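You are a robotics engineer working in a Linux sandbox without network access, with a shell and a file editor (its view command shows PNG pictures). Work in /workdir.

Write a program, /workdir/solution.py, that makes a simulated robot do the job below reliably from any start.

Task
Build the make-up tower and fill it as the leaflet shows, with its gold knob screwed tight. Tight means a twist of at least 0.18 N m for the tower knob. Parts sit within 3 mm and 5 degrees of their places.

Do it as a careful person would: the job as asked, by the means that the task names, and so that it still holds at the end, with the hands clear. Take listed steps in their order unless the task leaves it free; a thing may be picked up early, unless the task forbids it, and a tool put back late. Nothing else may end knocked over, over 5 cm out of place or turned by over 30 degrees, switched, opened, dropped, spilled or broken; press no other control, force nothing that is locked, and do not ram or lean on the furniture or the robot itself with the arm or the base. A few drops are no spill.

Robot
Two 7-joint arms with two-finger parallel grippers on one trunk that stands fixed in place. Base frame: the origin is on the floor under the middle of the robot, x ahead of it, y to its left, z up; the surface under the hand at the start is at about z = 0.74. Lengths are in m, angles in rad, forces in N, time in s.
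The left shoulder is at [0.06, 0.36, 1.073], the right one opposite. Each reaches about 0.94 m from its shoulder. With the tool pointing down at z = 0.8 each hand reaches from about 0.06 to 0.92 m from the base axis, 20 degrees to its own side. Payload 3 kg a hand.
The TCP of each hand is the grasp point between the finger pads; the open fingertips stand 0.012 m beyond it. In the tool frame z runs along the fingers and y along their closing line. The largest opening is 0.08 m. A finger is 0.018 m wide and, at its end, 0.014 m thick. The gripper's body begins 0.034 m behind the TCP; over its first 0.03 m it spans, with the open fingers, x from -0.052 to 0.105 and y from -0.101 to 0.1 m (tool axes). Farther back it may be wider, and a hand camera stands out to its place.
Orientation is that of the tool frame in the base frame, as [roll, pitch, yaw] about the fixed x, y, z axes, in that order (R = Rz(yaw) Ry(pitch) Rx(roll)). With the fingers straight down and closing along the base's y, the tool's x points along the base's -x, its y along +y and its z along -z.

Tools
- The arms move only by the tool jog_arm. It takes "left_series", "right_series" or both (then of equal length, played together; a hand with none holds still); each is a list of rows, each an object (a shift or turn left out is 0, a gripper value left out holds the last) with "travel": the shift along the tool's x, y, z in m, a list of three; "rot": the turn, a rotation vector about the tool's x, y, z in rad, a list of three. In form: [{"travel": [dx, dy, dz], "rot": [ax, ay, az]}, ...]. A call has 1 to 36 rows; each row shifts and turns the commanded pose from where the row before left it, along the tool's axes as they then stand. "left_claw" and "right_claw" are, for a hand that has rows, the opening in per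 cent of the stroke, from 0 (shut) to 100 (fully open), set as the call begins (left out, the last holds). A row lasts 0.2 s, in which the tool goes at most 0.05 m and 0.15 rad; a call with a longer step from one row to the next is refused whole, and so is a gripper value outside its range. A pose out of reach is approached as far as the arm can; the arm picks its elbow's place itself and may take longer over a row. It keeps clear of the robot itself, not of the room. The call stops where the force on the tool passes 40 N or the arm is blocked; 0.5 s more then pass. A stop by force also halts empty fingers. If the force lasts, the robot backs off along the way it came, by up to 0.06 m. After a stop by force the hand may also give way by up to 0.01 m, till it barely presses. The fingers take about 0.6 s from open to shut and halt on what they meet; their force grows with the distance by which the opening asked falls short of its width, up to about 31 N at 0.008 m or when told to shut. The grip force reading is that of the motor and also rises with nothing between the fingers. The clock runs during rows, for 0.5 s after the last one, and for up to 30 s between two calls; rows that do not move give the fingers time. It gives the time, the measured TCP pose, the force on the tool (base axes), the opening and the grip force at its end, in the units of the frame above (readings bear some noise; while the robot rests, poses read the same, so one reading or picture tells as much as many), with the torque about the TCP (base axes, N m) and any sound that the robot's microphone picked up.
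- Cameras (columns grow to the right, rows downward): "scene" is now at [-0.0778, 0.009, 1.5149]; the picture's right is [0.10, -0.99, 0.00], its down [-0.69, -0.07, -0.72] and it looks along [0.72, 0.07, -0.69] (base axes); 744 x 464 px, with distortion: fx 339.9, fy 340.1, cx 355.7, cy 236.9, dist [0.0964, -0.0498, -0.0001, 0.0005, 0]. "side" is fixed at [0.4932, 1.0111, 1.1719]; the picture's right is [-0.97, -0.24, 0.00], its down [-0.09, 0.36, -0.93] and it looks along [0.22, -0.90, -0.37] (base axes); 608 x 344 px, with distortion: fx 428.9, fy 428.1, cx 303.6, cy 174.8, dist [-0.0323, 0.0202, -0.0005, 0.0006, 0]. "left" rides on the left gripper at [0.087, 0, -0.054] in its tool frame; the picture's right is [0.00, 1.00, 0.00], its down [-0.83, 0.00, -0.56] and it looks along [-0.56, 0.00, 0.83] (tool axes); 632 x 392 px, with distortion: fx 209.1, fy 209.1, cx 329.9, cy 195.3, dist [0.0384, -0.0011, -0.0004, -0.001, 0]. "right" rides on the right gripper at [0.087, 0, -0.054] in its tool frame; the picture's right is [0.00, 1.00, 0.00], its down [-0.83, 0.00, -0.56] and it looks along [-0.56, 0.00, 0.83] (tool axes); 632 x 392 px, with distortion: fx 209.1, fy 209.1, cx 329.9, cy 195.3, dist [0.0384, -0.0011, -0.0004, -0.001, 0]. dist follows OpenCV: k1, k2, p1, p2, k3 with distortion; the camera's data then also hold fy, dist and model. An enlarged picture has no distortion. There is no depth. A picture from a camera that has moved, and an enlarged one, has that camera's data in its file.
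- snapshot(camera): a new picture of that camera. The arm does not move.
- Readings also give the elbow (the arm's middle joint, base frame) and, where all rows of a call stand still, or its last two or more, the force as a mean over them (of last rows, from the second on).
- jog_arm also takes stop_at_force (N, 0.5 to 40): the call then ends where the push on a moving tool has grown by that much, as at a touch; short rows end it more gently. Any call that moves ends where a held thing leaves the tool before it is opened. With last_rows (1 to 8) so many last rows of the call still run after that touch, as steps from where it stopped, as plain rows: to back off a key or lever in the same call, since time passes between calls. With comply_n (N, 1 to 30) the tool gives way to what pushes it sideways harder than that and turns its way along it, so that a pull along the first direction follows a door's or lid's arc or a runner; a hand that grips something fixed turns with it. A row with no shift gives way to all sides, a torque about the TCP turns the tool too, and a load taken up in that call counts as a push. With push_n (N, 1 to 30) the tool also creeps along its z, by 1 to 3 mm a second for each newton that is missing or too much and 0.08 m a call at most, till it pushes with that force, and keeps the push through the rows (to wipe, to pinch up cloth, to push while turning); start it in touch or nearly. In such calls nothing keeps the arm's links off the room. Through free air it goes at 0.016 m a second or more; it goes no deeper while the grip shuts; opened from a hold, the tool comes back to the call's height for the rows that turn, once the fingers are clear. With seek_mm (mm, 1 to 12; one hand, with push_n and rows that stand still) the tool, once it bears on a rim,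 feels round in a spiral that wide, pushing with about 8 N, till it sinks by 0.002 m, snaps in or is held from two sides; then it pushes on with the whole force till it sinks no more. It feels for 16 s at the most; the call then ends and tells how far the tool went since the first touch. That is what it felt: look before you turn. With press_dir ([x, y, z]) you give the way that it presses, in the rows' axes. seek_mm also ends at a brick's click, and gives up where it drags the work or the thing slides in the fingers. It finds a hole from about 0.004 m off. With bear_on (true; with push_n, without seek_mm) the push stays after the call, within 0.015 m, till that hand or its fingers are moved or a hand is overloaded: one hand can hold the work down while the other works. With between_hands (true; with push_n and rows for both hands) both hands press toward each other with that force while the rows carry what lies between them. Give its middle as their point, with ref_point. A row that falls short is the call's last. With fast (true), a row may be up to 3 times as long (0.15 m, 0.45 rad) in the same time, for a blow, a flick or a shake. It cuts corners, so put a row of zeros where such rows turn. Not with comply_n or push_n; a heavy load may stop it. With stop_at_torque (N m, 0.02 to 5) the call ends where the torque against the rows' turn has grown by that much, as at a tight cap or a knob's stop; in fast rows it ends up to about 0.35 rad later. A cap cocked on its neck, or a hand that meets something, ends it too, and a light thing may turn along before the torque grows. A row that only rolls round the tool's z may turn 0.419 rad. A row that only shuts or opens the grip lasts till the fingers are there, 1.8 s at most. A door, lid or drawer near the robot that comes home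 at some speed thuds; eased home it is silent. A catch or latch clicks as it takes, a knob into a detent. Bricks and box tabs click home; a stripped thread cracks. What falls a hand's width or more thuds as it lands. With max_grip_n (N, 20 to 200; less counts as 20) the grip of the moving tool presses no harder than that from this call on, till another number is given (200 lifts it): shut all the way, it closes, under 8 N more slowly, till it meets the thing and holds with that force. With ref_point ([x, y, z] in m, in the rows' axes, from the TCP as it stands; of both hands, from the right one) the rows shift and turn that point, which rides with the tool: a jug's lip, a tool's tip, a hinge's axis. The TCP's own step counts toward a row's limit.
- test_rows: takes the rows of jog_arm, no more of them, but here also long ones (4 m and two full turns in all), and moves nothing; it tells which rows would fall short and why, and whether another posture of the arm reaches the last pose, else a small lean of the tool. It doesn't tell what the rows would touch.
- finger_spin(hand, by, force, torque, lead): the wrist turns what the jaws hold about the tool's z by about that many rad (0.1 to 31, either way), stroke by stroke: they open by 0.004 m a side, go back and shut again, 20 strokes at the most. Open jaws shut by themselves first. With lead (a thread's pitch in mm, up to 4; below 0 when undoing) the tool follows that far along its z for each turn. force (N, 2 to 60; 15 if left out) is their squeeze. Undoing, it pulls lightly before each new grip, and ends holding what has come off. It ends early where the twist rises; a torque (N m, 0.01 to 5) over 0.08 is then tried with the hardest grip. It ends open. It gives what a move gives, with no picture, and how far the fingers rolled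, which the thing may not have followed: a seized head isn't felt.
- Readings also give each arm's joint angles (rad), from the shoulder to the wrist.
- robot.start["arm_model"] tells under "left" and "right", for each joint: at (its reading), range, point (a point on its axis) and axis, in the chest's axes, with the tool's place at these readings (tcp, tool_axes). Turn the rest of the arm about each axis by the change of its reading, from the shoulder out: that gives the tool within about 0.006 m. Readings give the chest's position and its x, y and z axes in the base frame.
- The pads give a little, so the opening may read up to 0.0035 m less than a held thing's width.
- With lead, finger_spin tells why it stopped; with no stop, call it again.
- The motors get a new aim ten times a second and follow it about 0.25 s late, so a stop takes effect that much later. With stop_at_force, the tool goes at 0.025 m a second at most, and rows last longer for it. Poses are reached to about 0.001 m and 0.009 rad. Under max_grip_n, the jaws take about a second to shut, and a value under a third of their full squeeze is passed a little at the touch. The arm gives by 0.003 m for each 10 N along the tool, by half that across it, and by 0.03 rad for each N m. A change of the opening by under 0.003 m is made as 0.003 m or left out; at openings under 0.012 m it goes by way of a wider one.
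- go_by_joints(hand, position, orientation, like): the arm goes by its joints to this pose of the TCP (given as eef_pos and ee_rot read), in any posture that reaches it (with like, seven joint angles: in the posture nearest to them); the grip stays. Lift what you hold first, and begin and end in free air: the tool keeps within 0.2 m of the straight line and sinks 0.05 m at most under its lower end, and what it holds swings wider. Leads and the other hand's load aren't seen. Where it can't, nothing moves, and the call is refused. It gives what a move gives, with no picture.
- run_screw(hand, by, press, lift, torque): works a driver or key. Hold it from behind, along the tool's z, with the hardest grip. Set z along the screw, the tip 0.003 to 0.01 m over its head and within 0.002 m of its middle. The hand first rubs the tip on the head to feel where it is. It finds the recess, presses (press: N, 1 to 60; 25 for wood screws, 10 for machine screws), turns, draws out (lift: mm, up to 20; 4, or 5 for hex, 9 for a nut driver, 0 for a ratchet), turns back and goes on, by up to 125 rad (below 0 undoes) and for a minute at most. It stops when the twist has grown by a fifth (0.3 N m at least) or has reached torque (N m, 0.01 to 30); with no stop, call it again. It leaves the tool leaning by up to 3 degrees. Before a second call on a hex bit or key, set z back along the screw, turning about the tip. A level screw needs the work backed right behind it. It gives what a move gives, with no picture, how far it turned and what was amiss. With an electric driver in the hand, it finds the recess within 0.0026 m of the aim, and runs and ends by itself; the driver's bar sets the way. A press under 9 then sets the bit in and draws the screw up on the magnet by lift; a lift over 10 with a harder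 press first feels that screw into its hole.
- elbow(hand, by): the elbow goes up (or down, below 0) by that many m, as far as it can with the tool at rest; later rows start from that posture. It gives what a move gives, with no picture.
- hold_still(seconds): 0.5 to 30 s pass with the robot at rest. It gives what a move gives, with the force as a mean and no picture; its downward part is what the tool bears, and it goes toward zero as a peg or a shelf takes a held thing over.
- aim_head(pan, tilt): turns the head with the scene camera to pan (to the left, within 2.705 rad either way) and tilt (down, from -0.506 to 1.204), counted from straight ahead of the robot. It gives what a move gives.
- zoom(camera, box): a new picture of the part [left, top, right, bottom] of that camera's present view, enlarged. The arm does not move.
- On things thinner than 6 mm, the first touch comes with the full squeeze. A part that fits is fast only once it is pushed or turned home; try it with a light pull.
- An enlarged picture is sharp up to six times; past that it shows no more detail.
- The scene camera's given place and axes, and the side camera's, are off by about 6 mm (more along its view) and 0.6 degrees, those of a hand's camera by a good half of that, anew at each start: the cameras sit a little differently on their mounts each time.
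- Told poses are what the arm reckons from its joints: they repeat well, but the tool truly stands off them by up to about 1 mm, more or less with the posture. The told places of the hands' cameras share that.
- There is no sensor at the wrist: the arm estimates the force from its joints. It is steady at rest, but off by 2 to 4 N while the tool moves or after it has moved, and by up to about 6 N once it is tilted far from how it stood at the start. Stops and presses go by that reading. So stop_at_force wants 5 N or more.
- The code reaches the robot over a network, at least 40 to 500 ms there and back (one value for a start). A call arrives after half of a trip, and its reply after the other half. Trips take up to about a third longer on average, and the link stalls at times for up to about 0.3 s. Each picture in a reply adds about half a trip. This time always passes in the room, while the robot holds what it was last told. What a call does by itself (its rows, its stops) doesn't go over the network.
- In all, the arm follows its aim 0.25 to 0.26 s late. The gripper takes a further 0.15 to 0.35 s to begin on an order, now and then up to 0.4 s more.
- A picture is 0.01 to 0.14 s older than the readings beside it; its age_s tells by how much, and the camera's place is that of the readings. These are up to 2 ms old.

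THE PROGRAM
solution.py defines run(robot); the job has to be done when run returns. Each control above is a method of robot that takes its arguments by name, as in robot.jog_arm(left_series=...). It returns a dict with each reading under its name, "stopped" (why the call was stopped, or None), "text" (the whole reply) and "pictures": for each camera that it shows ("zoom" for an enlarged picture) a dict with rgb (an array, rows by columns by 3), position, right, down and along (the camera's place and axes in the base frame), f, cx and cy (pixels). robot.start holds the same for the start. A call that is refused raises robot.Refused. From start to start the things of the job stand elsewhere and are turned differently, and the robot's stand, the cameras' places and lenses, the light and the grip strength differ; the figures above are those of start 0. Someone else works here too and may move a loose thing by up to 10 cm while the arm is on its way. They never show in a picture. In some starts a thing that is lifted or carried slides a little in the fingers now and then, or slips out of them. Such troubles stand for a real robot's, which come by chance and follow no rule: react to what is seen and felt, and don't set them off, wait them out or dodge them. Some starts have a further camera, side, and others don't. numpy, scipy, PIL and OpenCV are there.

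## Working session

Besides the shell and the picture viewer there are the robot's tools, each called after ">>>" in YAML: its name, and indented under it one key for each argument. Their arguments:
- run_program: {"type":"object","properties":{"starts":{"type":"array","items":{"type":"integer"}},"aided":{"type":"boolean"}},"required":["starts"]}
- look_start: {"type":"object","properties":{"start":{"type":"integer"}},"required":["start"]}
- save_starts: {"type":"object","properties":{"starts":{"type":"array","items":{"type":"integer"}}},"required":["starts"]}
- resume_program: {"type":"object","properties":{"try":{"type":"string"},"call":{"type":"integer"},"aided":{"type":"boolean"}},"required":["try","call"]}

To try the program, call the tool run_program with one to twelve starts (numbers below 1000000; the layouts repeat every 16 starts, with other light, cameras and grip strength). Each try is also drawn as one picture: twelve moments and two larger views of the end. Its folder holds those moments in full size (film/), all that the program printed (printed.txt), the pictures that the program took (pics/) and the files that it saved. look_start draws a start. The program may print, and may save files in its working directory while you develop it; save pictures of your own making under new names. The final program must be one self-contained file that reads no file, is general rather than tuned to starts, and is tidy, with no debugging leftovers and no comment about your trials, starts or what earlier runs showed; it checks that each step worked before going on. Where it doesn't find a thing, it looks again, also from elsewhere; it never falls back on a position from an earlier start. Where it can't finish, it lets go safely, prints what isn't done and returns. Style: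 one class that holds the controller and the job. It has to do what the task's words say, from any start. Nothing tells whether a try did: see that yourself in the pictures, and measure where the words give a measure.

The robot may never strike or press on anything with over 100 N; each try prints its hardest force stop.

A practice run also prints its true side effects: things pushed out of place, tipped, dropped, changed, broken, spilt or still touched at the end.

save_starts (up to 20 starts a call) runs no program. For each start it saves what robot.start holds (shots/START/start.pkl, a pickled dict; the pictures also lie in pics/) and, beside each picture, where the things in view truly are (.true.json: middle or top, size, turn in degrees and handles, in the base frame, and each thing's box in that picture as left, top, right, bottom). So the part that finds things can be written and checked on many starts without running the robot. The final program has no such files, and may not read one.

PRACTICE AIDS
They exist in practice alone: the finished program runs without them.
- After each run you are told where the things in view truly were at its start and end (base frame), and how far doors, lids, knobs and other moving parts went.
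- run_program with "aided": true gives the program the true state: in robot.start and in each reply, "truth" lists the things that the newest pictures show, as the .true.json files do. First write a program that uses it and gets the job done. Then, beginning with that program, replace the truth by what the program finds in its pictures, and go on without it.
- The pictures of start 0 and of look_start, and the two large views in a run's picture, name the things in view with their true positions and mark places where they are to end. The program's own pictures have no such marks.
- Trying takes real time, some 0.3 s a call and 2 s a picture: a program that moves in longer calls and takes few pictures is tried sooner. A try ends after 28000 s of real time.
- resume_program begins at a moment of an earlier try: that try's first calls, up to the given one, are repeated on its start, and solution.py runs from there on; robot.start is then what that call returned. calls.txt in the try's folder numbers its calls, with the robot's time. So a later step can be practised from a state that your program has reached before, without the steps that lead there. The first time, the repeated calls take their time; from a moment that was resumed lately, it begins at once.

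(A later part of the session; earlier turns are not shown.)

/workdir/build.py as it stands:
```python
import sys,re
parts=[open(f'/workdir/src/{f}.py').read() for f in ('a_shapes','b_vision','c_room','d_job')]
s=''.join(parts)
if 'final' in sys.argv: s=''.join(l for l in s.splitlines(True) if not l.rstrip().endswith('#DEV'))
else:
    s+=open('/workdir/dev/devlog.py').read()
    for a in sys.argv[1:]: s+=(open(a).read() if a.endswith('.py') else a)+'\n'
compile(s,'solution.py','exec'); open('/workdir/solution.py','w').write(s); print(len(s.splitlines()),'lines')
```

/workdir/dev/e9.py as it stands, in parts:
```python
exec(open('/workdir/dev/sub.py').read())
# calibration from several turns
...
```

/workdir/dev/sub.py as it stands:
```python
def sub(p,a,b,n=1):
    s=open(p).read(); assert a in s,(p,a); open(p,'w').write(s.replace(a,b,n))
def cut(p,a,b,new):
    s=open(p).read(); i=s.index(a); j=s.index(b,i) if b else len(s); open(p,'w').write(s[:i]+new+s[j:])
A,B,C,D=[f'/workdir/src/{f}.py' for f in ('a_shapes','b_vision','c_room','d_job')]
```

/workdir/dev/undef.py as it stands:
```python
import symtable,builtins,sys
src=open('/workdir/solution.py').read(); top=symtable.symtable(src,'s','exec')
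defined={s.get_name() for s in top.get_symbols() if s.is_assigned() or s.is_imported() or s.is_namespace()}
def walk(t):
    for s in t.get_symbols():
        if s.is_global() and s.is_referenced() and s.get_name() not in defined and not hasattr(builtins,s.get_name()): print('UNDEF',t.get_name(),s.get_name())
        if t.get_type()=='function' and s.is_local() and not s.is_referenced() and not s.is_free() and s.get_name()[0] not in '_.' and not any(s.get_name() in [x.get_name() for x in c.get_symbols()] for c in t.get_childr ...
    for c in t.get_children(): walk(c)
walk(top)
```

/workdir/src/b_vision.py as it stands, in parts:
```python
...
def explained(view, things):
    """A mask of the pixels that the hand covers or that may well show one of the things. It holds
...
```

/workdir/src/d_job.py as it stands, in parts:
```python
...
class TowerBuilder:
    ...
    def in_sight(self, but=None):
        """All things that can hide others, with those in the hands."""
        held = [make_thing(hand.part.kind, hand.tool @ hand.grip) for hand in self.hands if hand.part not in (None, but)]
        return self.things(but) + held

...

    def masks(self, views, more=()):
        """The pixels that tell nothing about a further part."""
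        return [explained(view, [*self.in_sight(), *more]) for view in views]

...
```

```bash
cat /tmp/bash_jobs.1000/b2e816807fed/stdout
```

```text
432 /tmp/t52_d.txt
('pot', '101.3') FAIL 1 [944. -23. 761.] r282 1.55 there is no way to take the pot to i 18s
('small tier', '96.19') FAIL 2 [ 628. -178.  764.] r237 3.14 there is no way to take the small ti 2s
('small tier', '96.20') FAIL 1 [ 663. -254.  764.] r312 3.14 there is no way to take the small ti 2s
('lipstick', '98.25') OFF 1 [536. -93. 750.] r185 1.57 
('small tier', '99.19') FAIL 1 [ 707. -160.  764.] r157 3.13 there is no way to take the small ti 2s
('small tier', '99.20') FAIL 1 [ 840. -123.  764.] r204 3.14 there is no way to take the small ti 4s
('bottle', '93.18') FAIL 1 [ 897. -271.  753.] r387 1.57 there is no way to take the bottle t 12s
('lipstick', '100.26') ok 1 [821. -62. 750.] r189 1.57 lip*>DRAG lip*>DRAG lip*> lip*> lip* 7s
('small tier', '91.19') ok 2 [ 732. -163.  759.] r198 0.26 sma*> sma* lip> lip*> lip*> lip* 5s
('small tier', '91.20') ok 2 [ 717. -166.  761.] r196 0.30 sma*> sma* lip> lip*> lip*> lip* 6s
('divider', '91.9') ok 1 [723.  19. 763.] r60 1.57 pot>! pot>! div*>! pot*! pot* div*> div* 43s
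('pot', '92.1') ok 2 [546. 119. 761.] r169 1.55 pot*> pot* lip> lip> lip*> lip*> lip* 11s
('column', '93.12') ok 2 [ 665. -149.  756.] r181 1.57 lip> col*> col*> col* bot*> bot*> bot* 12s
('column', '74.12') ok 2 [ 624. -224.  756.] r200 1.57 col*> col*> col* lip*> lip*> lip* 8s
240 /tmp/t52_e.txt
('divider', 4) OFF 1 [515. 158. 742.] r207 1.57 
('divider', 14) OFF 1 [534.  -3. 755.] r128 2.20 
('divider', 24) OFF 1 [517.  44. 756.] r141 1.62 
('divider', 26) OFF 1 [529.  17. 758.] r130 2.01 
('column', 1) OFF 1 [408. 309. 756.] r403 1.57 
('column', 4) OFF 1 [425.  31. 756.] r243 1.57 
('column', 7) OFF 1 [529. 106. 756.] r182 1.57 
('column', 8) OFF 1 [1368.  -28.  756.] r715 1.57 
('column', 5) FAIL 1 [990. -52. 756.] r323 1.57 there is no way to take the column t 11s
('column', 16) OFF 1 [429. -64. 756.] r252 1.57 
('column', 20) FAIL 1 [1091.   64.  756.] r434 1.57 there is no way to take the column t 11s
('column', 19) FAIL 1 [768. -91. 756.] r136 1.57 there is no way to take the column t 15s
('column', 26) OFF 1 [485.   3. 756.] r175 1.57 
('column', 27) FAIL 1 [659. -28. 781.] r120 0.78 there is no way to take the column t 10s
('bottle', 1) OFF 1 [547.  93. 753.] r150 1.57 
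('bottle', 7) FAIL 1 [838.  38. 753.] r152 1.57 there is no way to take the bottle t 23s
('bottle', 10) FAIL 1 [680. -11. 853.] r44 1.02 there is no way to take the bottle t 26s
('bottle', 13) FAIL 1 [813. -22. 753.] r152 1.57 there is no way to take the bottle t 22s
('bottle', 21) OFF 1 [405. 135. 753.] r304 1.57 
('small tier', 0) FAIL 1 [ 603. -122.  788.] r163 1.77 there is no way to take the small ti 1s
('small tier', 1) FAIL 1 [ 729. -127.  767.] r141 2.87 there is no way to take the small ti 2s
('small tier', 2) FAIL 1 [730. 193. 764.] r176 3.14 there is no way to take the small ti 2s
('small tier', 3) FAIL 1 [763. 210. 764.] r158 3.13 there is no way to take the small ti 2s
('small tier', 5) OFF 1 [537. 113. 764.] r172 3.14 
('small tier', 6) FAIL 1 [ 642. -155.  764.] r172 3.14 there is no way to take the small ti 2s
('small tier', 7) FAIL 1 [882.  42. 764.] r196 3.14 there is no way to take the small ti 4s
('small tier', 8) OFF 1 [511. 150. 764.] r173 3.14 
('small tier', 11) FAIL 1 [826.  92. 764.] r183 3.14 there is no way to take the small ti 4s
('small tier', 13) FAIL 1 [841.  -2. 764.] r178 3.14 there is no way to take the small ti 3s
('small tier', 14) FAIL 1 [ 696. -125.  764.] r162 3.14 there is no way to take the small ti 2s
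('small tier', 16) FAIL 1 [675. -44. 870.] r62 2.30 there is no way to take the small ti 1s
('small tier', 17) OFF 1 [547. 137. 764.] r180 3.14 
('small tier', 18) FAIL 1 [552. -77. 764.] r187 3.14 there is no way to take the small ti 2s
('small tier', 20) FAIL 1 [774.  -0. 781.] r130 2.11 there is no way to take the small ti 3s
('small tier', 21) OFF 1 [489.  68. 764.] r198 3.14 
('small tier', 22) FAIL 1 [ 801. -133.  764.] r210 3.14 there is no way to take the small ti 4s
('small tier', 23) FAIL 1 [747. 165. 764.] r188 3.14 there is no way to take the small ti 2s
('small tier', 24) FAIL 1 [765. -52. 789.] r137 2.55 there is no way to take the small ti 1s
('small tier', 25) FAIL 1 [785.  -3. 777.] r122 0.71 there is no way to take the small ti 4s
('small tier', 26) FAIL 1 [562. -86. 766.] r152 2.93 there is no way to take the small ti 2s
('small tier', 27) FAIL 1 [673. 170. 855.] r79 2.36 there is no way to take the small ti 1s
('small tier', 29) FAIL 1 [648.  29. 877.] r32 1.67 there is no way to take the small ti 1s
('bottle', 26) FAIL 1 [701. 115. 789.] r93 0.32 there is no way to take the bottle t 79s
('knob', 5) OFF 1 [-436.  577.  755.] r1246 1.57 
('knob', 8) OFF 1 [ 388. -668.  755.] r774 1.57 
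('knob', 10) OFF 1 [ 486. -411.  755.] r481 1.57 
('knob', 12) OFF 1 [ 478. -239.  755.] r326 1.57 
('knob', 13) FAIL 1 [829.   5. 752.] r167 0.00 there is no way to take the knob to  2s
('knob', 15) OFF 1 [523. -86. 752.] r224 0.00 
('knob', 17) OFF 1 [-40.  33. 755.] r713 1.57 
('knob', 7) FAIL 1 [837.  35. 755.] r150 1.57 there is no way to take the knob to  26s
('knob', 21) OFF 1 [292. 146. 755.] r409 1.57 
('knob', 27) OFF 1 [468. 633. 755.] r573 1.57 
('knob', 29) OFF 1 [520. 173. 750.] r225 3.14 
('knob', 25) FAIL 1 [725.  11. 843.] r64 1.57 there is no way to take the knob to  26s
('lipstick', 0) FAIL 1 [788. -28. 762.] r144 1.99 there is no way to take the lipstick 24s
('lipstick', 4) OFF 1 [525. -23. 750.] r148 1.57 
('lipstick', 1) FAIL 1 [600. -26. 869.] r67 0.35 there is no way to take the lipstick 41s
('lipstick', 5) FAIL 1 [850. -50. 750.] r187 1.57 there is no way to take the lipstick 24s
('lipstick', 10) OFF 1 [519. 136. 750.] r185 1.57 
('lipstick', 13) FAIL 1 [835.  -8. 750.] r173 1.57 there is no way to take the lipstick 20s
('lipstick', 15) FAIL 1 [594. 115. 863.] r67 0.00 there is no way to take the lipstick 6s
('lipstick', 16) FAIL 1 [824.  46. 750.] r159 1.57 there is no way to take the lipstick 23s
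('lipstick', 17) FAIL 1 [851.   3. 750.] r178 1.57 there is no way to take the lipstick 22s
('lipstick', 19) FAIL 1 [845. -42. 750.] r168 1.57 there is no way to take the lipstick 22s
('lipstick', 26) OFF 1 [518. -87. 750.] r184 1.57 
('lipstick', 27) FAIL 1 [849.  61. 750.] r194 1.57 there is no way to take the lipstick 20s
('bottle', 17) ok 1 [642.  10. 841.] r31 1.57 bot>! bot>! bot*>! bot*>! bot*! bot* bot* 29s
('bottle', 28) ok 1 [848. -72. 753.] r202 1.57 bot*>DRAG bot*>DRAG bot*> bot*> bot* 10s
('knob', 24) ok 1 [ 663. -105.  755.] r138 1.57 lip> lip> kno*> kno*> kno* 18s
('lipstick', 14) ok 1 [588.  46. 843.] r70 1.42 bot>! bot>! lip*>! bot*! bot* lip*> lip* 30s
```

```bash
cd /workdir && cp -r src bak/src_047 && sed -n 60,320p src/a_shapes.py
```

```text
def distance(pose, other):
    return np.linalg.norm(pose[:3, 3] - other[:3, 3])


def angle_between(pose, other):
    return np.linalg.norm(vector_of(pose[:3, :3].T @ other[:3, :3]))


def heading(pose):
    """The turn of a pose about the vertical, read from its y axis."""
    return np.arctan2(-pose[0, 1], pose[1, 1])


def lean(pose):
    """How far a part's own z axis is from the vertical."""
    return np.arccos(np.clip(pose[2, 2], -1, 1))


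def wrap(angle, period=TURN):
    return (angle + period / 2) % period - period / 2


def polar(radius, angle):
    return np.stack([radius * np.cos(angle), radius * np.sin(angle)], -1)


def cell_centres(low, high, step):
    count = max(1, int(round((high - low) / step)))
    return low + (high - low) * (np.arange(count) + 0.5) / count


def lattice(*axes):
    return np.stack(np.meshgrid(*axes, indexing='ij'), -1).reshape(-1, len(axes))


# ------------------------------------------------------------------ models of the parts

# Each paint's range in brightness, redness and yellowness, as logarithms relative to the table.
PAINTS = {
    'table': ((-0.60, 0.30), (-0.03, 0.03), (-0.03, 0.03)),
    'white': ((-0.60, 0.80), (0.11, 0.22), (-0.12, -0.03)),
    'copper': ((-0.65, 0.35), (0.25, 0.52), (0.05, 0.27)),
    'mint': ((-0.80, 0.10), (-0.16, -0.05), (-0.03, 0.04)),
    'brown': ((-1.00, -0.20), (0.30, 0.70), (0.06, 0.32)),
    'black': ((-2.50, -0.85), (0.00, 0.25), (-0.20, 0.10)),
    'gold': ((-0.90, 0.40), (0.15, 0.45), (0.30, 1.20)),
    'pink': ((-0.70, 0.45), (0.25, 0.68), (-0.20, -0.08)),
    'wood': ((-0.80, 0.30), (0.22, 0.38), (0.10, 0.30)),
}
PAINT_INDEX = {name: i for i, name in enumerate(PAINTS)}
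IN_SHADE = {'copper': 'brown', 'gold': 'brown', 'wood': 'brown'}


def drum(radius, z0, z1, paint, at=(0, 0), hole=0.0, taper=None, outline=False):
    """An upright cylinder, tube or cone; with outline its two contour lines count as edges."""
    return Record(round=True, radius=radius, top_radius=radius if taper is None else taper, z0=z0, z1=z1,
                  at=np.array(at, float), hole=hole, paint=paint, outline=outline)


def slab(xs, ys, zs, paint, turn=0.0):
    low, high = np.array([xs, ys, zs], float).T
    return Record(round=False, low=low, high=high, axes=about_z(turn), paint=paint, outline=False)


def circle(radius, z, at=(0, 0), sign=0):
    """Edge samples as rows of point, tangent and sign (1: brighter inside, -1: darker inside)."""
    count = int(np.clip(radius * 1.5, 28, 72))
    angles = cell_centres(0, TURN, TURN / count)
    one = np.ones((count, 1))
    return np.hstack([polar(radius, angles) + at, z * one, polar(1, angles + QUARTER), 0 * one, sign * one])


def line(start, end, turn=0.0, sign=0, count=5):
    start, end = about_z(turn) @ start, about_z(turn) @ end
    points = start + (end - start) * np.linspace(0.15, 0.85, count)[:, None]
    tangent = (end - start) / np.linalg.norm(end - start)
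    return np.hstack([points, np.tile([*tangent, sign], (count, 1))])


def rectangle(x0, x1, half, z, turn=0.0, sign=0, counts=(5, 5)):
    corners = [(x0, -half, z), (x1, -half, z), (x1, half, z), (x0, half, z)]
    return np.vstack([line(corners[i], corners[(i + 1) % 4], turn, sign, counts[i % 2]) for i in range(4)])


def peg_edges(z0, z1):
    uprights = [line((7.75, 7.75, z0), (7.75, 7.75, z1), k * QUARTER) for k in range(4)]
    return [rectangle(-8, 8, 8, z0), rectangle(-8, 8, 8, z1), *uprights]


def rounded_corner(side, y):
    a = np.linspace(0.2, 1.37, 5)
    return np.c_[side * (23.2 + 11.8 * np.cos(a)), 0 * a + y, 33.6 + 11.8 * np.sin(a),
                 -side * np.sin(a), 0 * a, np.cos(a), 0 * a]


def surface(solid, step):
    """Samples of a solid's outside as rows of point, normal and area."""
    faces = []
    if solid.round:
        around = cell_centres(0, TURN, min(step / solid.radius, TURN / 12))
        angle, z = lattice(around, cell_centres(solid.z0, solid.z1, step)).T
        slope = (solid.top_radius - solid.radius) / (solid.z1 - solid.z0)
        radius, slant = solid.radius + slope * (z - solid.z0), np.hypot(1, slope)
        area = TURN * radius * slant * (solid.z1 - solid.z0) / len(z)
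        faces.append(np.c_[polar(radius, angle) + solid.at, z, polar(1 / slant, angle), 0 * z - slope / slant, area])
        for outer, level, facing in ((solid.top_radius, solid.z1, 1), (solid.radius, solid.z0, -1)):
            radii = cell_centres(solid.hole, outer, step)
            for radius in radii:
                angle = cell_centres(0, TURN, min(step / radius, TURN / 6))
                area = TURN * radius * (outer - solid.hole) / len(radii) / len(angle)
                faces.append(np.c_[polar(radius, angle) + solid.at, np.tile([level, 0, 0, facing, area], (len(angle), 1))])
        return np.vstack(faces)
    size = solid.high - solid.low
    for axis in range(3):
        for level, facing in ((solid.low[axis], -1), (solid.high[axis], 1)):
            points = lattice(*[[level] if k == axis else cell_centres(solid.low[k], solid.high[k], step) for k in range(3)])
            rest = [*(facing * solid.axes[:, axis]), size.prod() / size[axis] / len(points)]
            faces.append(np.c_[points @ solid.axes.T, np.tile(rest, (len(points), 1))])
    return np.vstack(faces)


def corners(solid):
    """Points whose convex hull is the solid."""
    if not solid.round:
        return lattice(*zip(solid.low, solid.high)) @ solid.axes.T
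    angles = cell_centres(0, TURN, TURN / 24)
    return np.vstack([np.c_[polar(radius, angles) + solid.at, np.full(24, z)]
                      for radius, z in ((solid.radius, solid.z0), (solid.top_radius, solid.z1))])


def blocked(solids, points, eye, skin=0.15):
    """Which of the points the solids hide from the eye; all are in the solids' own frame."""
    rays = eye - points
    rays[np.abs(rays) < 1e-9] = 1e-9
    hidden = np.zeros(len(points), bool)
    for solid in solids:
        if solid.round:
            ends = (np.array([[solid.z0 + skin], [solid.z1 - skin]]) - points[:, 2]) / rays[:, 2]
            first, last = np.maximum(ends.min(0), 0), np.minimum(ends.max(0), 1)
            slope = (solid.top_radius - solid.radius) / (solid.z1 - solid.z0)
            wall, widening = solid.radius - skin + slope * (points[:, 2] - solid.z0), slope * rays[:, 2]
            offset = points[:, :2] - solid.at
            a, b, c = (rays[:, :2] ** 2).sum(1), (offset * rays[:, :2]).sum(1), (offset ** 2).sum(1)
            nearest = np.clip((wall * widening - b) / (a - widening ** 2 + 1e-12), first, last)
            along = np.array([first, last, nearest])
            squared = (a * along + 2 * b) * along + c
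            hit = (last > first) & (squared < (wall + widening * along) ** 2).any(0)
            hidden |= hit & (squared.max(0) > (solid.hole + skin) ** 2) if solid.hole else hit
        else:
            bounds = np.array([[solid.low + skin], [solid.high - skin]])
            ends = (bounds - points @ solid.axes) / (rays @ solid.axes + 1e-12)
            hidden |= np.maximum(ends.min(0).max(1), 0) < np.minimum(ends.max(0).min(1), 1)
    return hidden


def model(solids, edges, period=0.0, step=5.0, shoulders=()):
    """A part's model. period is the turn after which it looks the same again (0: any turn);
    shoulders are a plate's rounded corners as x, z and radius."""
    skin = np.vstack([np.c_[rows, np.full(len(rows), PAINT_INDEX[solid.paint])]
                      for solid in solids for rows in [surface(solid, step)]])
    hull = np.vstack([corners(solid) for solid in solids])
    return Record(solids=solids, edges=np.vstack(edges), skin=skin, hull=hull, period=period, shoulders=shoulders,
                  paints=sorted({PAINT_INDEX[solid.paint] for solid in solids}),
                  radius=np.linalg.norm(hull[:, :2], axis=1).max(), height=hull[:, 2].max(),
                  centre=UP * np.average(skin[:, 2], weights=skin[:, 6]), mean_area=ConvexHull(hull).area / 4)


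AXES = [k * QUARTER for k in range(4)]
RINGS = [polar(66.0, angle + QUARTER / 2) for angle in AXES]
CUPS = [polar(34.6, angle) for angle in AXES]
SLOT_WALLS = np.array([(-5.7, -1.5), (1.5, 5.7)])
RACK_PLACES = [np.array([0, y, 8]) for y in (-52.5, -17.5, 17.5, 52.5)]
# How a divider can stand in a slot: upright, or tipped to either side.
SLOT_STANCES = [np.eye(4)] + [pose_of(6 * UP, rotation_of([angle, 0, 0])) @ pose_of(-5.5 * UP) for angle in (-0.21, 0.21)]

MODELS = {
    'base': model(
        [drum(109.8, 0, 12, 'white'), drum(109.8, 11, 26, 'copper', hole=104), slab((-8, 8), (-8, 8), (12, 32.3), 'white'),
         *[drum(24.7, 12, 18.3, 'white', at, hole=22) for at in RINGS],
         *[slab((27.3, 104), wall, (12, 21), 'white', turn) for turn in AXES for wall in SLOT_WALLS]],
        [circle(109.8, 26), circle(103.6, 12, sign=1), rectangle(-8, 8, 8, 32.3, sign=1),
         *[circle(radius, z, at, sign) for at in RINGS for radius, z, sign in ((24.7, 18.9, 1), (21.75, 17.8, -1))],
         *[rectangle(27.3, 105, 5.6, 22.2, turn, 1, (12, 2)) for turn in AXES],
         *[rectangle(30.3, 101.7, 2.4, 21, turn, -1, (12, 1)) for turn in AXES]],
        QUARTER, 18),
    'pot': model(
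        [drum(21, 0, 28, 'mint', outline=True), drum(21.5, 28, 38.5, 'copper', outline=True),
         drum(21.5, 38.5, 40, 'copper', taper=20)],
        [circle(21, 1.5), circle(21.5, 28), circle(21.5, 38.5), circle(20, 40)], step=7),
    'divider': model(
        [slab((-35, 35), (-1.95, 1.95), (0, 35), 'pink'), slab((-23.2, 23.2), (-1.95, 1.95), (35, 45.4), 'pink')],
        [rows for y in (-1.95, 1.95) for rows in (
            line((-30, y, 45.4), (30, y, 45.4), count=12), line((-40, y, 0), (40, y, 0), count=12),
            line((-35, y, -4), (-35, y, 39), count=9), line((35, y, -4), (35, y, 39), count=9),
            rounded_corner(-1, y), rounded_corner(1, y))] + [line((x, -1.5, 0), (x, 1.5, 0)) for x in (-35, 35)],
        np.pi, 8, [(-23.2, 33.6, 11.8), (23.2, 33.6, 11.8)]),
    'rack': model(
        [slab((-45, 45), (-70, 70), (0, 8), 'wood'),
         *[slab((-39.5, 39.5), y + wall, (8, 17.5), 'wood') for _, y, _ in RACK_PLACES for wall in SLOT_WALLS]],
        [rectangle(-44.9, 44.9, 69.9, 7.9, counts=(12, 18))], np.pi, 14),
    'column': model(
        [drum(16, 0, 70, 'copper', outline=True), slab((-7.9, 7.9), (-7.9, 7.9), (70, 86.5), 'white')],
        [circle(16, 0.3), circle(16, 70), *peg_edges(70, 86.5)], QUARTER, 7),
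    'large tier': model(
        [drum(87.9, 0, 6, 'white'), drum(87.7, 5, 15.3, 'copper', hole=83.4), drum(16, 6, 62, 'copper', outline=True),
         slab((-7.9, 7.9), (-7.9, 7.9), (62, 89.5), 'white'), drum(4, 89.5, 102.5, 'white', outline=True),
         *[drum(16.7, 6, 15.2, 'white', at, hole=14.7) for at in RINGS]],
        [circle(87.7, 15.3), circle(83.4, 6, sign=1), circle(87.9, 0.2), circle(16, 6), circle(16, 62), *peg_edges(62, 89.5),
         *[circle(radius, z, at, sign) for at in RINGS for radius, z, sign in ((16.7, 15.2, 1), (14, 14.2, -1))]],
        QUARTER, 14),
    'bottle': model(
        [drum(13.5, 0, 11, 'brown', outline=True), drum(13.5, 11, 28, 'white', outline=True), drum(13.5, 28, 32, 'brown'),
         drum(13.5, 32, 38, 'brown', taper=8), drum(8, 38, 52, 'white', outline=True), drum(8, 52, 54, 'white', taper=6)],
        [circle(13.5, 1), circle(13.5, 11), circle(13.5, 28), circle(13.5, 32),
         circle(8, 38), circle(8, 52), circle(6, 54)]),
    'small tier': model(
        [drum(49, 0, 5, 'white'), drum(15, 5, 30, 'copper', outline=True),
         *[drum(13, 5, 15.6, 'copper', at, hole=10.5) for at in CUPS]],
        [circle(49, 5, sign=1), circle(15, 5), circle(15, 30), rectangle(-8.35, 8.35, 8.35, 30, sign=-1),
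         *[circle(radius, z, at) for at in CUPS for radius, z in ((13, 15.6), (13, 5), (10.5, 5), (10.5, 14.9))]],
        QUARTER, 8),
    'knob': model(
        [drum(14.7, 0, 17.5, 'gold', outline=True), drum(14.7, 17.5, 22, 'gold', taper=11)],
        [circle(14.7, 1.4), circle(11, 22)]),
    'lipstick': model(
        [drum(9.8, 0, 25, 'black', outline=True), drum(10, 25, 28.7, 'gold'), drum(10, 28.7, 66, 'black', outline=True),
         drum(10, 66, 68, 'black', taper=8)],
        [circle(9.8, 0.5), circle(10, 25), circle(10, 28.7), circle(10, 66), circle(8, 68)]),
}


def placed(solid, pose):
    """A solid after a shift and a turn about the vertical."""
    if solid.round:
        *at, z = apply(pose, np.r_[solid.at, 0])
        return drum(solid.radius, solid.z0 + z, solid.z1 + z, solid.paint, at, solid.hole, solid.top_radius, solid.outline)
    turn = heading(pose) + heading(solid.axes)
    by = pose[:3, 3] @ about_z(turn)
    return slab(*zip(solid.low + by, solid.high + by), solid.paint, turn)


def assembly(parts, period):
    """One model of several upright parts, each given as its model and its pose."""
    solids = [placed(solid, pose) for shape, pose in parts for solid in shape.solids]
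    edges = [np.c_[apply(pose, shape.edges[:, :3]), shape.edges[:, 3:6] @ pose[:3, :3].T, shape.edges[:, 6]]
             for shape, pose in parts]
    return model(solids, edges, period, 14)


def loaded_rack(places):
    """The model of the rack with dividers in these of its places."""
    dividers = [(MODELS['divider'], pose_of(place)) for place in places]
    return assembly([(MODELS['rack'], np.eye(4)), *dividers], TURN if len(places) % len(RACK_PLACES) else np.pi)


def hand_solids(gap):
    """What of a hand its own camera sees, in the tool frame."""
    half = gap / 2
    fingers = [slab((-width, width), sorted((side * (half + inner), side * (half + outer))), zs, 'black')
               for side in (-1, 1) for width, inner, outer, zs in ((9.5, -0.3, 15, (-9, 10.5)), (11.5, 1, 28, (-40, -5)))]
    return [*fingers, slab((-34, 34), (-104, 104), (-100, -33), 'white')]
```

```bash
cd /workdir && python build.py final && python dev/undef.py; awk 'length>125' solution.py; grep -n -i "DEV\b\|start [0-9]\|trial\|run [0-9]\|open(" solution.py; grep -n "#\|\"\"\"" src/b_vision.py | cut -c1-170
```

```text
2288 lines
UNUSED rectangle turn
UNUSED rectangle sign
UNUSED rectangle counts
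UNUSED rectangle corners
UNUSED corners angles
UNUSED model step
UNUSED hand_solids half
UNUSED in_front spread
UNUSED table_colour spots
UNUSED likely_places step
UNUSED likely_spots weights
UNUSED turned_starts pose
UNUSED attitudes_of spins
UNUSED lambda pose
UNUSED fit_any_attitude refined
UNUSED between tipping
UNUSED paced hand
UNUSED paced row_shift
UNUSED box_points step
UNUSED hand_points gap
UNUSED hand_points stroke
UNUSED way_over points
UNUSED way_over walls
UNUSED way_over floor
UNUSED grips_of height
UNUSED grips_of walls
UNUSED grips_of points
UNUSED standing_options takes
UNUSED standing_options puts
UNUSED closing_lines across
UNUSED settings_down upright
UNUSED settings_down stances
UNUSED dragging_options walls
UNUSED fallen_options spots
UNUSED things but
UNUSED distances_from_shoulders spots
UNUSED survey suspect
UNUSED survey trusted
UNUSED rack_as_left dividers
UNUSED genexpr kind
UNUSED masks self
UNUSED masks more
UNUSED adopt_racked others
UNUSED plan ignored
UNUSED plan points
UNUSED side_views tool
UNUSED put_down walls
UNUSED open_places self
3:# ------------------------------------------------------------------ pictures
6:    """A picture of a hand's camera, with the tool's pose and opening at that moment."""
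17:    """Pixels and depths of points; those behind the camera land far outside the picture."""
29:    """The entries of a per-pixel table at the pixels, which are kept within the picture."""
36:    """For each pixel and paint: 1 where the colour is that paint's, down to -1 where it is not."""
50:    """The box of the picture round a solid, and in it 2 within grow (mm) of its outline and else 1 where it is."""
68:    """The pixels that the camera's own hand covers."""
85:    """Which points none of the bodies hides from the view."""
94:    """Which points lie in the picture and are hidden neither by the bodies nor by the hand."""
101:    """The bodies of those other things that may hide some of a part from this view."""
115:# ------------------------------------------------------------------ fitting a model's edges
118:    """Where the eye's rays touch a circle."""
125:    """The points, tangents and signs of a part's edges that the view shows."""
141:    """The pixels of edge samples, their normals in the picture and the pixels to a millimetre there."""
149:    """The picture's slope along each sample's normal, in half pixels out to reach on both sides."""
161:    """The shift in the picture, up to reach pixels, that lays most of the samples onto edges."""
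173:    """For each sample, the offset along its normal to the likeliest edge, and that edge's contrast."""
184:    """Matches edge samples within reach (mm). Gives how each match's offset (pixels) changes with a
185:    shift of its point, the offsets, their weights and whether each sample lies on an edge."""
198:    """How the offsets change with a shift and a turn of the points, in the axes of the pose."""
207:    """Moves a model onto the edges in the views. freedom is the expected spread of the shift and the
209:    edge samples that lie on edges, and their number."""
233:    """The outline of the two dark pads, but for their gripping sides."""
245:    """Finds how a hand's camera sits, beginning at this mount, from the pads and from one part seen from
247:    pose and the least share of edge samples that lie on edges in a view."""
273:    """Shifts hand.mount so that it lays the pads' outlines best onto the views."""
287:# ------------------------------------------------------------------ finding parts by their colours
290:    """The colour that most of the work area has in these views."""
302:    """The visible points of a part's surface, their paints and the area that each shows to the view."""
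313:    """A mask of the pixels that the hand covers or that may well show one of the things. It holds
314:    the height below which something more may be hidden there, and 0 at all other pixels."""
331:    """A table's colour matches at the points, and which of them tell something: a masked pixel
332:    only speaks against a point, and only if that is too high to be hidden."""
339:    """How well a part's colours, and those of the table round it, match at each shift of the pose.
341:    by how much larger the part looks than it would there."""
368:    """How many of the views show one of a part's paints at each point, less those that show
369:    something else. white is the most that a white pixel counts."""
376:    """The indices of the points with the highest scores that lie well apart."""
388:    """Poses where a standing part may be, the likeliest first. stances are its poses at the origin."""
404:    """Those of the points, each with its odds, round which the views show the most of a part's
405:    paints. White, which is all over the room, counts neither way."""
417:    """The poses from which to fit a standing part whose turn about the vertical is known roughly or not at all."""
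433:    """From 1, where the views show a thing's colours at its pose, over 0, where it is hidden, down to -1."""
444:    """Rotations, about a step apart, that cover the ways in which a part can lie. Wide parts stay upright."""
453:    """A function that tells which points near a spot lie inside the things."""
466:    """The best of the fits that begin at the poses, and then at poses a hop away from the best so far.
467:    colour gives what the colours say for a pose."""
481:        DEV.tries.append(f'{best.pose[:3, 3].round()} {best.pose[:3, 2].round(2)} {best.colour:.2f} {best.support:.2f}')  #DEV
490:    """Fits a part that lies in any way near a guess at its pose: first, ever more finely, so that
491:    it covers the most of its colours without entering the other things, then by its edges."""
521:# ------------------------------------------------------------------ the table as a map
530:    """For each cell of the map: whether the view shows bare table there, and whether it shows
531:    something that is none of the things."""
543:    """Gives the cells that are table, and those of them on which something foreign stands."""
```

```bash
cd /workdir && grep -n "self.masks(" solution.py | cut -c1-160; python - <<'E'
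import re,ast
s=open('/workdir/solution.py').read(); t=ast.parse(s)
names=[n.name for n in ast.walk(t) if isinstance(n,ast.FunctionDef)]+[x.id for n in t.body if isinstance(n,ast.Assign) for tg in n.targets for x in ast.walk(tg) if isinstance(x,ast.Name)]
print([n for n in names if len(re.findall(r'\b'+n+r'\b',s))<2])
for n in ast.walk(t):
    if isinstance(n,ast.FunctionDef):
        used={x.id for x in ast.walk(n) if isinstance(x,ast.Name) and isinstance(x.ctx,ast.Load)}
        st={x.id for x in ast.walk(n) if isinstance(x,ast.Name) and isinstance(x.ctx,ast.Store)}|{a.arg for a in n.args.args}
        u=[v for v in st-used if v not in('_','self')]
        if u: print(n.name,u)
E
```

```text
1626:        places = likely_places(shape, stances_of(shape), views, self.masks(views), 1)
1717:                places = likely_places(shape, stances_of(shape), views, self.masks(views), self.missing(kind) + 3)
1732:        for spot in likely_spots(shape, points, odds, views, self.masks(views), self.missing(kind) + 3):
1775:            masks = self.masks(views)
['__init__']
```

```bash
cd /workdir && python - <<'E'
exec(open('dev/sub.py').read())
sub(D,'def masks(self, views, more=()):','def masks(self, views):')
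sub(D,'explained(view, [*self.in_sight(), *more])','explained(view, self.in_sight())')
E
grep -n "masks(" dev/devlog.py; export OMP_NUM_THREADS=1 OPENBLAS_NUM_THREADS=1; python build.py && timeout 560 python dev/t49.py 2>&1 | cut -c1-200; python build.py final
```

```text
2368 lines
start71 colL> basL> larL~0.8 botR~0.2 smaR~0.6 lipR~0.2 lipR~0.2
start72 potL> potL> basR>~0.4 larL~0.2 smaR>~0.4 knoR>~0.2 lipR~0.2
start73 basL>~0.2 potL~0.2 lipR~0.6
start74 potL> botL> basR> divL~0.2 larL~0.2 botR~0.2 smaR~0.6
start75 botR> basR>~0.4 potL~0.2 colR~0.4 larL~0.2 smaR~0.2 lipR> lipR~0.2
start76 potL> lipL> basL>~0.4 botR~0.2 lipR> smaR~0.4 lipR>
start77 potR> basL>~0.2 potL~0.4 botR~0.2 knoR>~0.6
start78 basL> divL~0.2 larL~0.6 botR~0.2 smaR~0.4 knoR>~0.2 lipL~0.2
start79 colR> basL>~0.2 potL~0.4 larL~0.2 botR~0.8 smaR~0.4 lipR> lipR~0.2
start80 potL> lipR> basL> potL~0.4 larL~0.2 botR~0.2 knoR>~0.2 lipR> smaR~0.8 lipR~0.2 lipR~0.6
start81 potL> basR> potL~0.2 lipR~0.2 lipR~0.2
start82 potL> basL> larL~0.2 smaR~0.6 lipR~0.2 lipR~0.2
start71 colL> basL> larL~0.8 botR~0.2 smaR~0.4 lipR~0.2 lipR~0.2
start83 potL> botR> basR> larL~0.2
start84 basL> potL~0.2 colR~0.6 lipR> lipR> lipR~0.4
start85 basR> potL~0.4 potL~0.4 botR~0.2 smaR~0.2 lipR> lipR~0.6
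start86 potL> lipL> basL> colR~0.6 smaR~0.6 lipR~0.2
start87 colL> basL> larL~0.8 botR~0.2 smaR~0.4 lipR~0.2 lipR~0.2
start88 potL> potL> basR>~0.4 larL~0.2 smaR>~0.4 lipR~0.2
start89 basL>~0.2 potL~0.2 lipR~0.6
start90 potL> botL> basR> divL~0.2 larL~0.2 botR~0.2 FAIL no bottle is to be seen
start91 botR> basR>~0.4 potL~0.2 colR~0.4 larL~0.2 smaR~0.2 lipR> lipR~0.2
start92 potL> lipL> basL>~0.4 botR~0.2 lipR> smaR~0.4 lipR>
start93 potR> basL>~0.2 potL~0.4 botR~0.2 knoR>~0.6
start100 basL> potL~0.2 colR~0.6 lipR> lipR> lipR~0.4
start101 basR> potL~0.4 potL~0.4 botR~0.2 smaR~0.2 lipR> lipR~0.6
start102 potL>~0.2 lipL> basL> colR~0.6 smaR~0.6 lipR~0.2
start103 colL> basL> larL~0.8 botR~0.2 smaR~0.4 lipR~0.2 lipR~0.2
start104 potL> potL> basR>~0.4 larL~0.2 smaR>~0.4 knoR>~0.2 lipR~0.2
start105 basL>~0.2 potL~0.2 lipR~0.6
start94 basL> divL~0.2 larL~0.6 botR~0.2 smaR~0.4 knoR>~0.2 lipL~0.2
start95 colR> basL>~0.2 potL~0.4 larL~0.2 botR~0.8 smaR~0.4 lipR> lipR~0.2
start96 potL> lipR> basL> potL~0.4 larL~0.2 lipR> smaR~0.8 lipR~0.2 lipR~0.6
start97 potL> basR> potL~0.2 lipR~0.2 lipR~0.2
start98 potL> basL> larL~0.2 smaR~0.6 lipR~0.2 lipR~0.2
start99 potL> botR> basR> larL~0.2
2288 lines
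```

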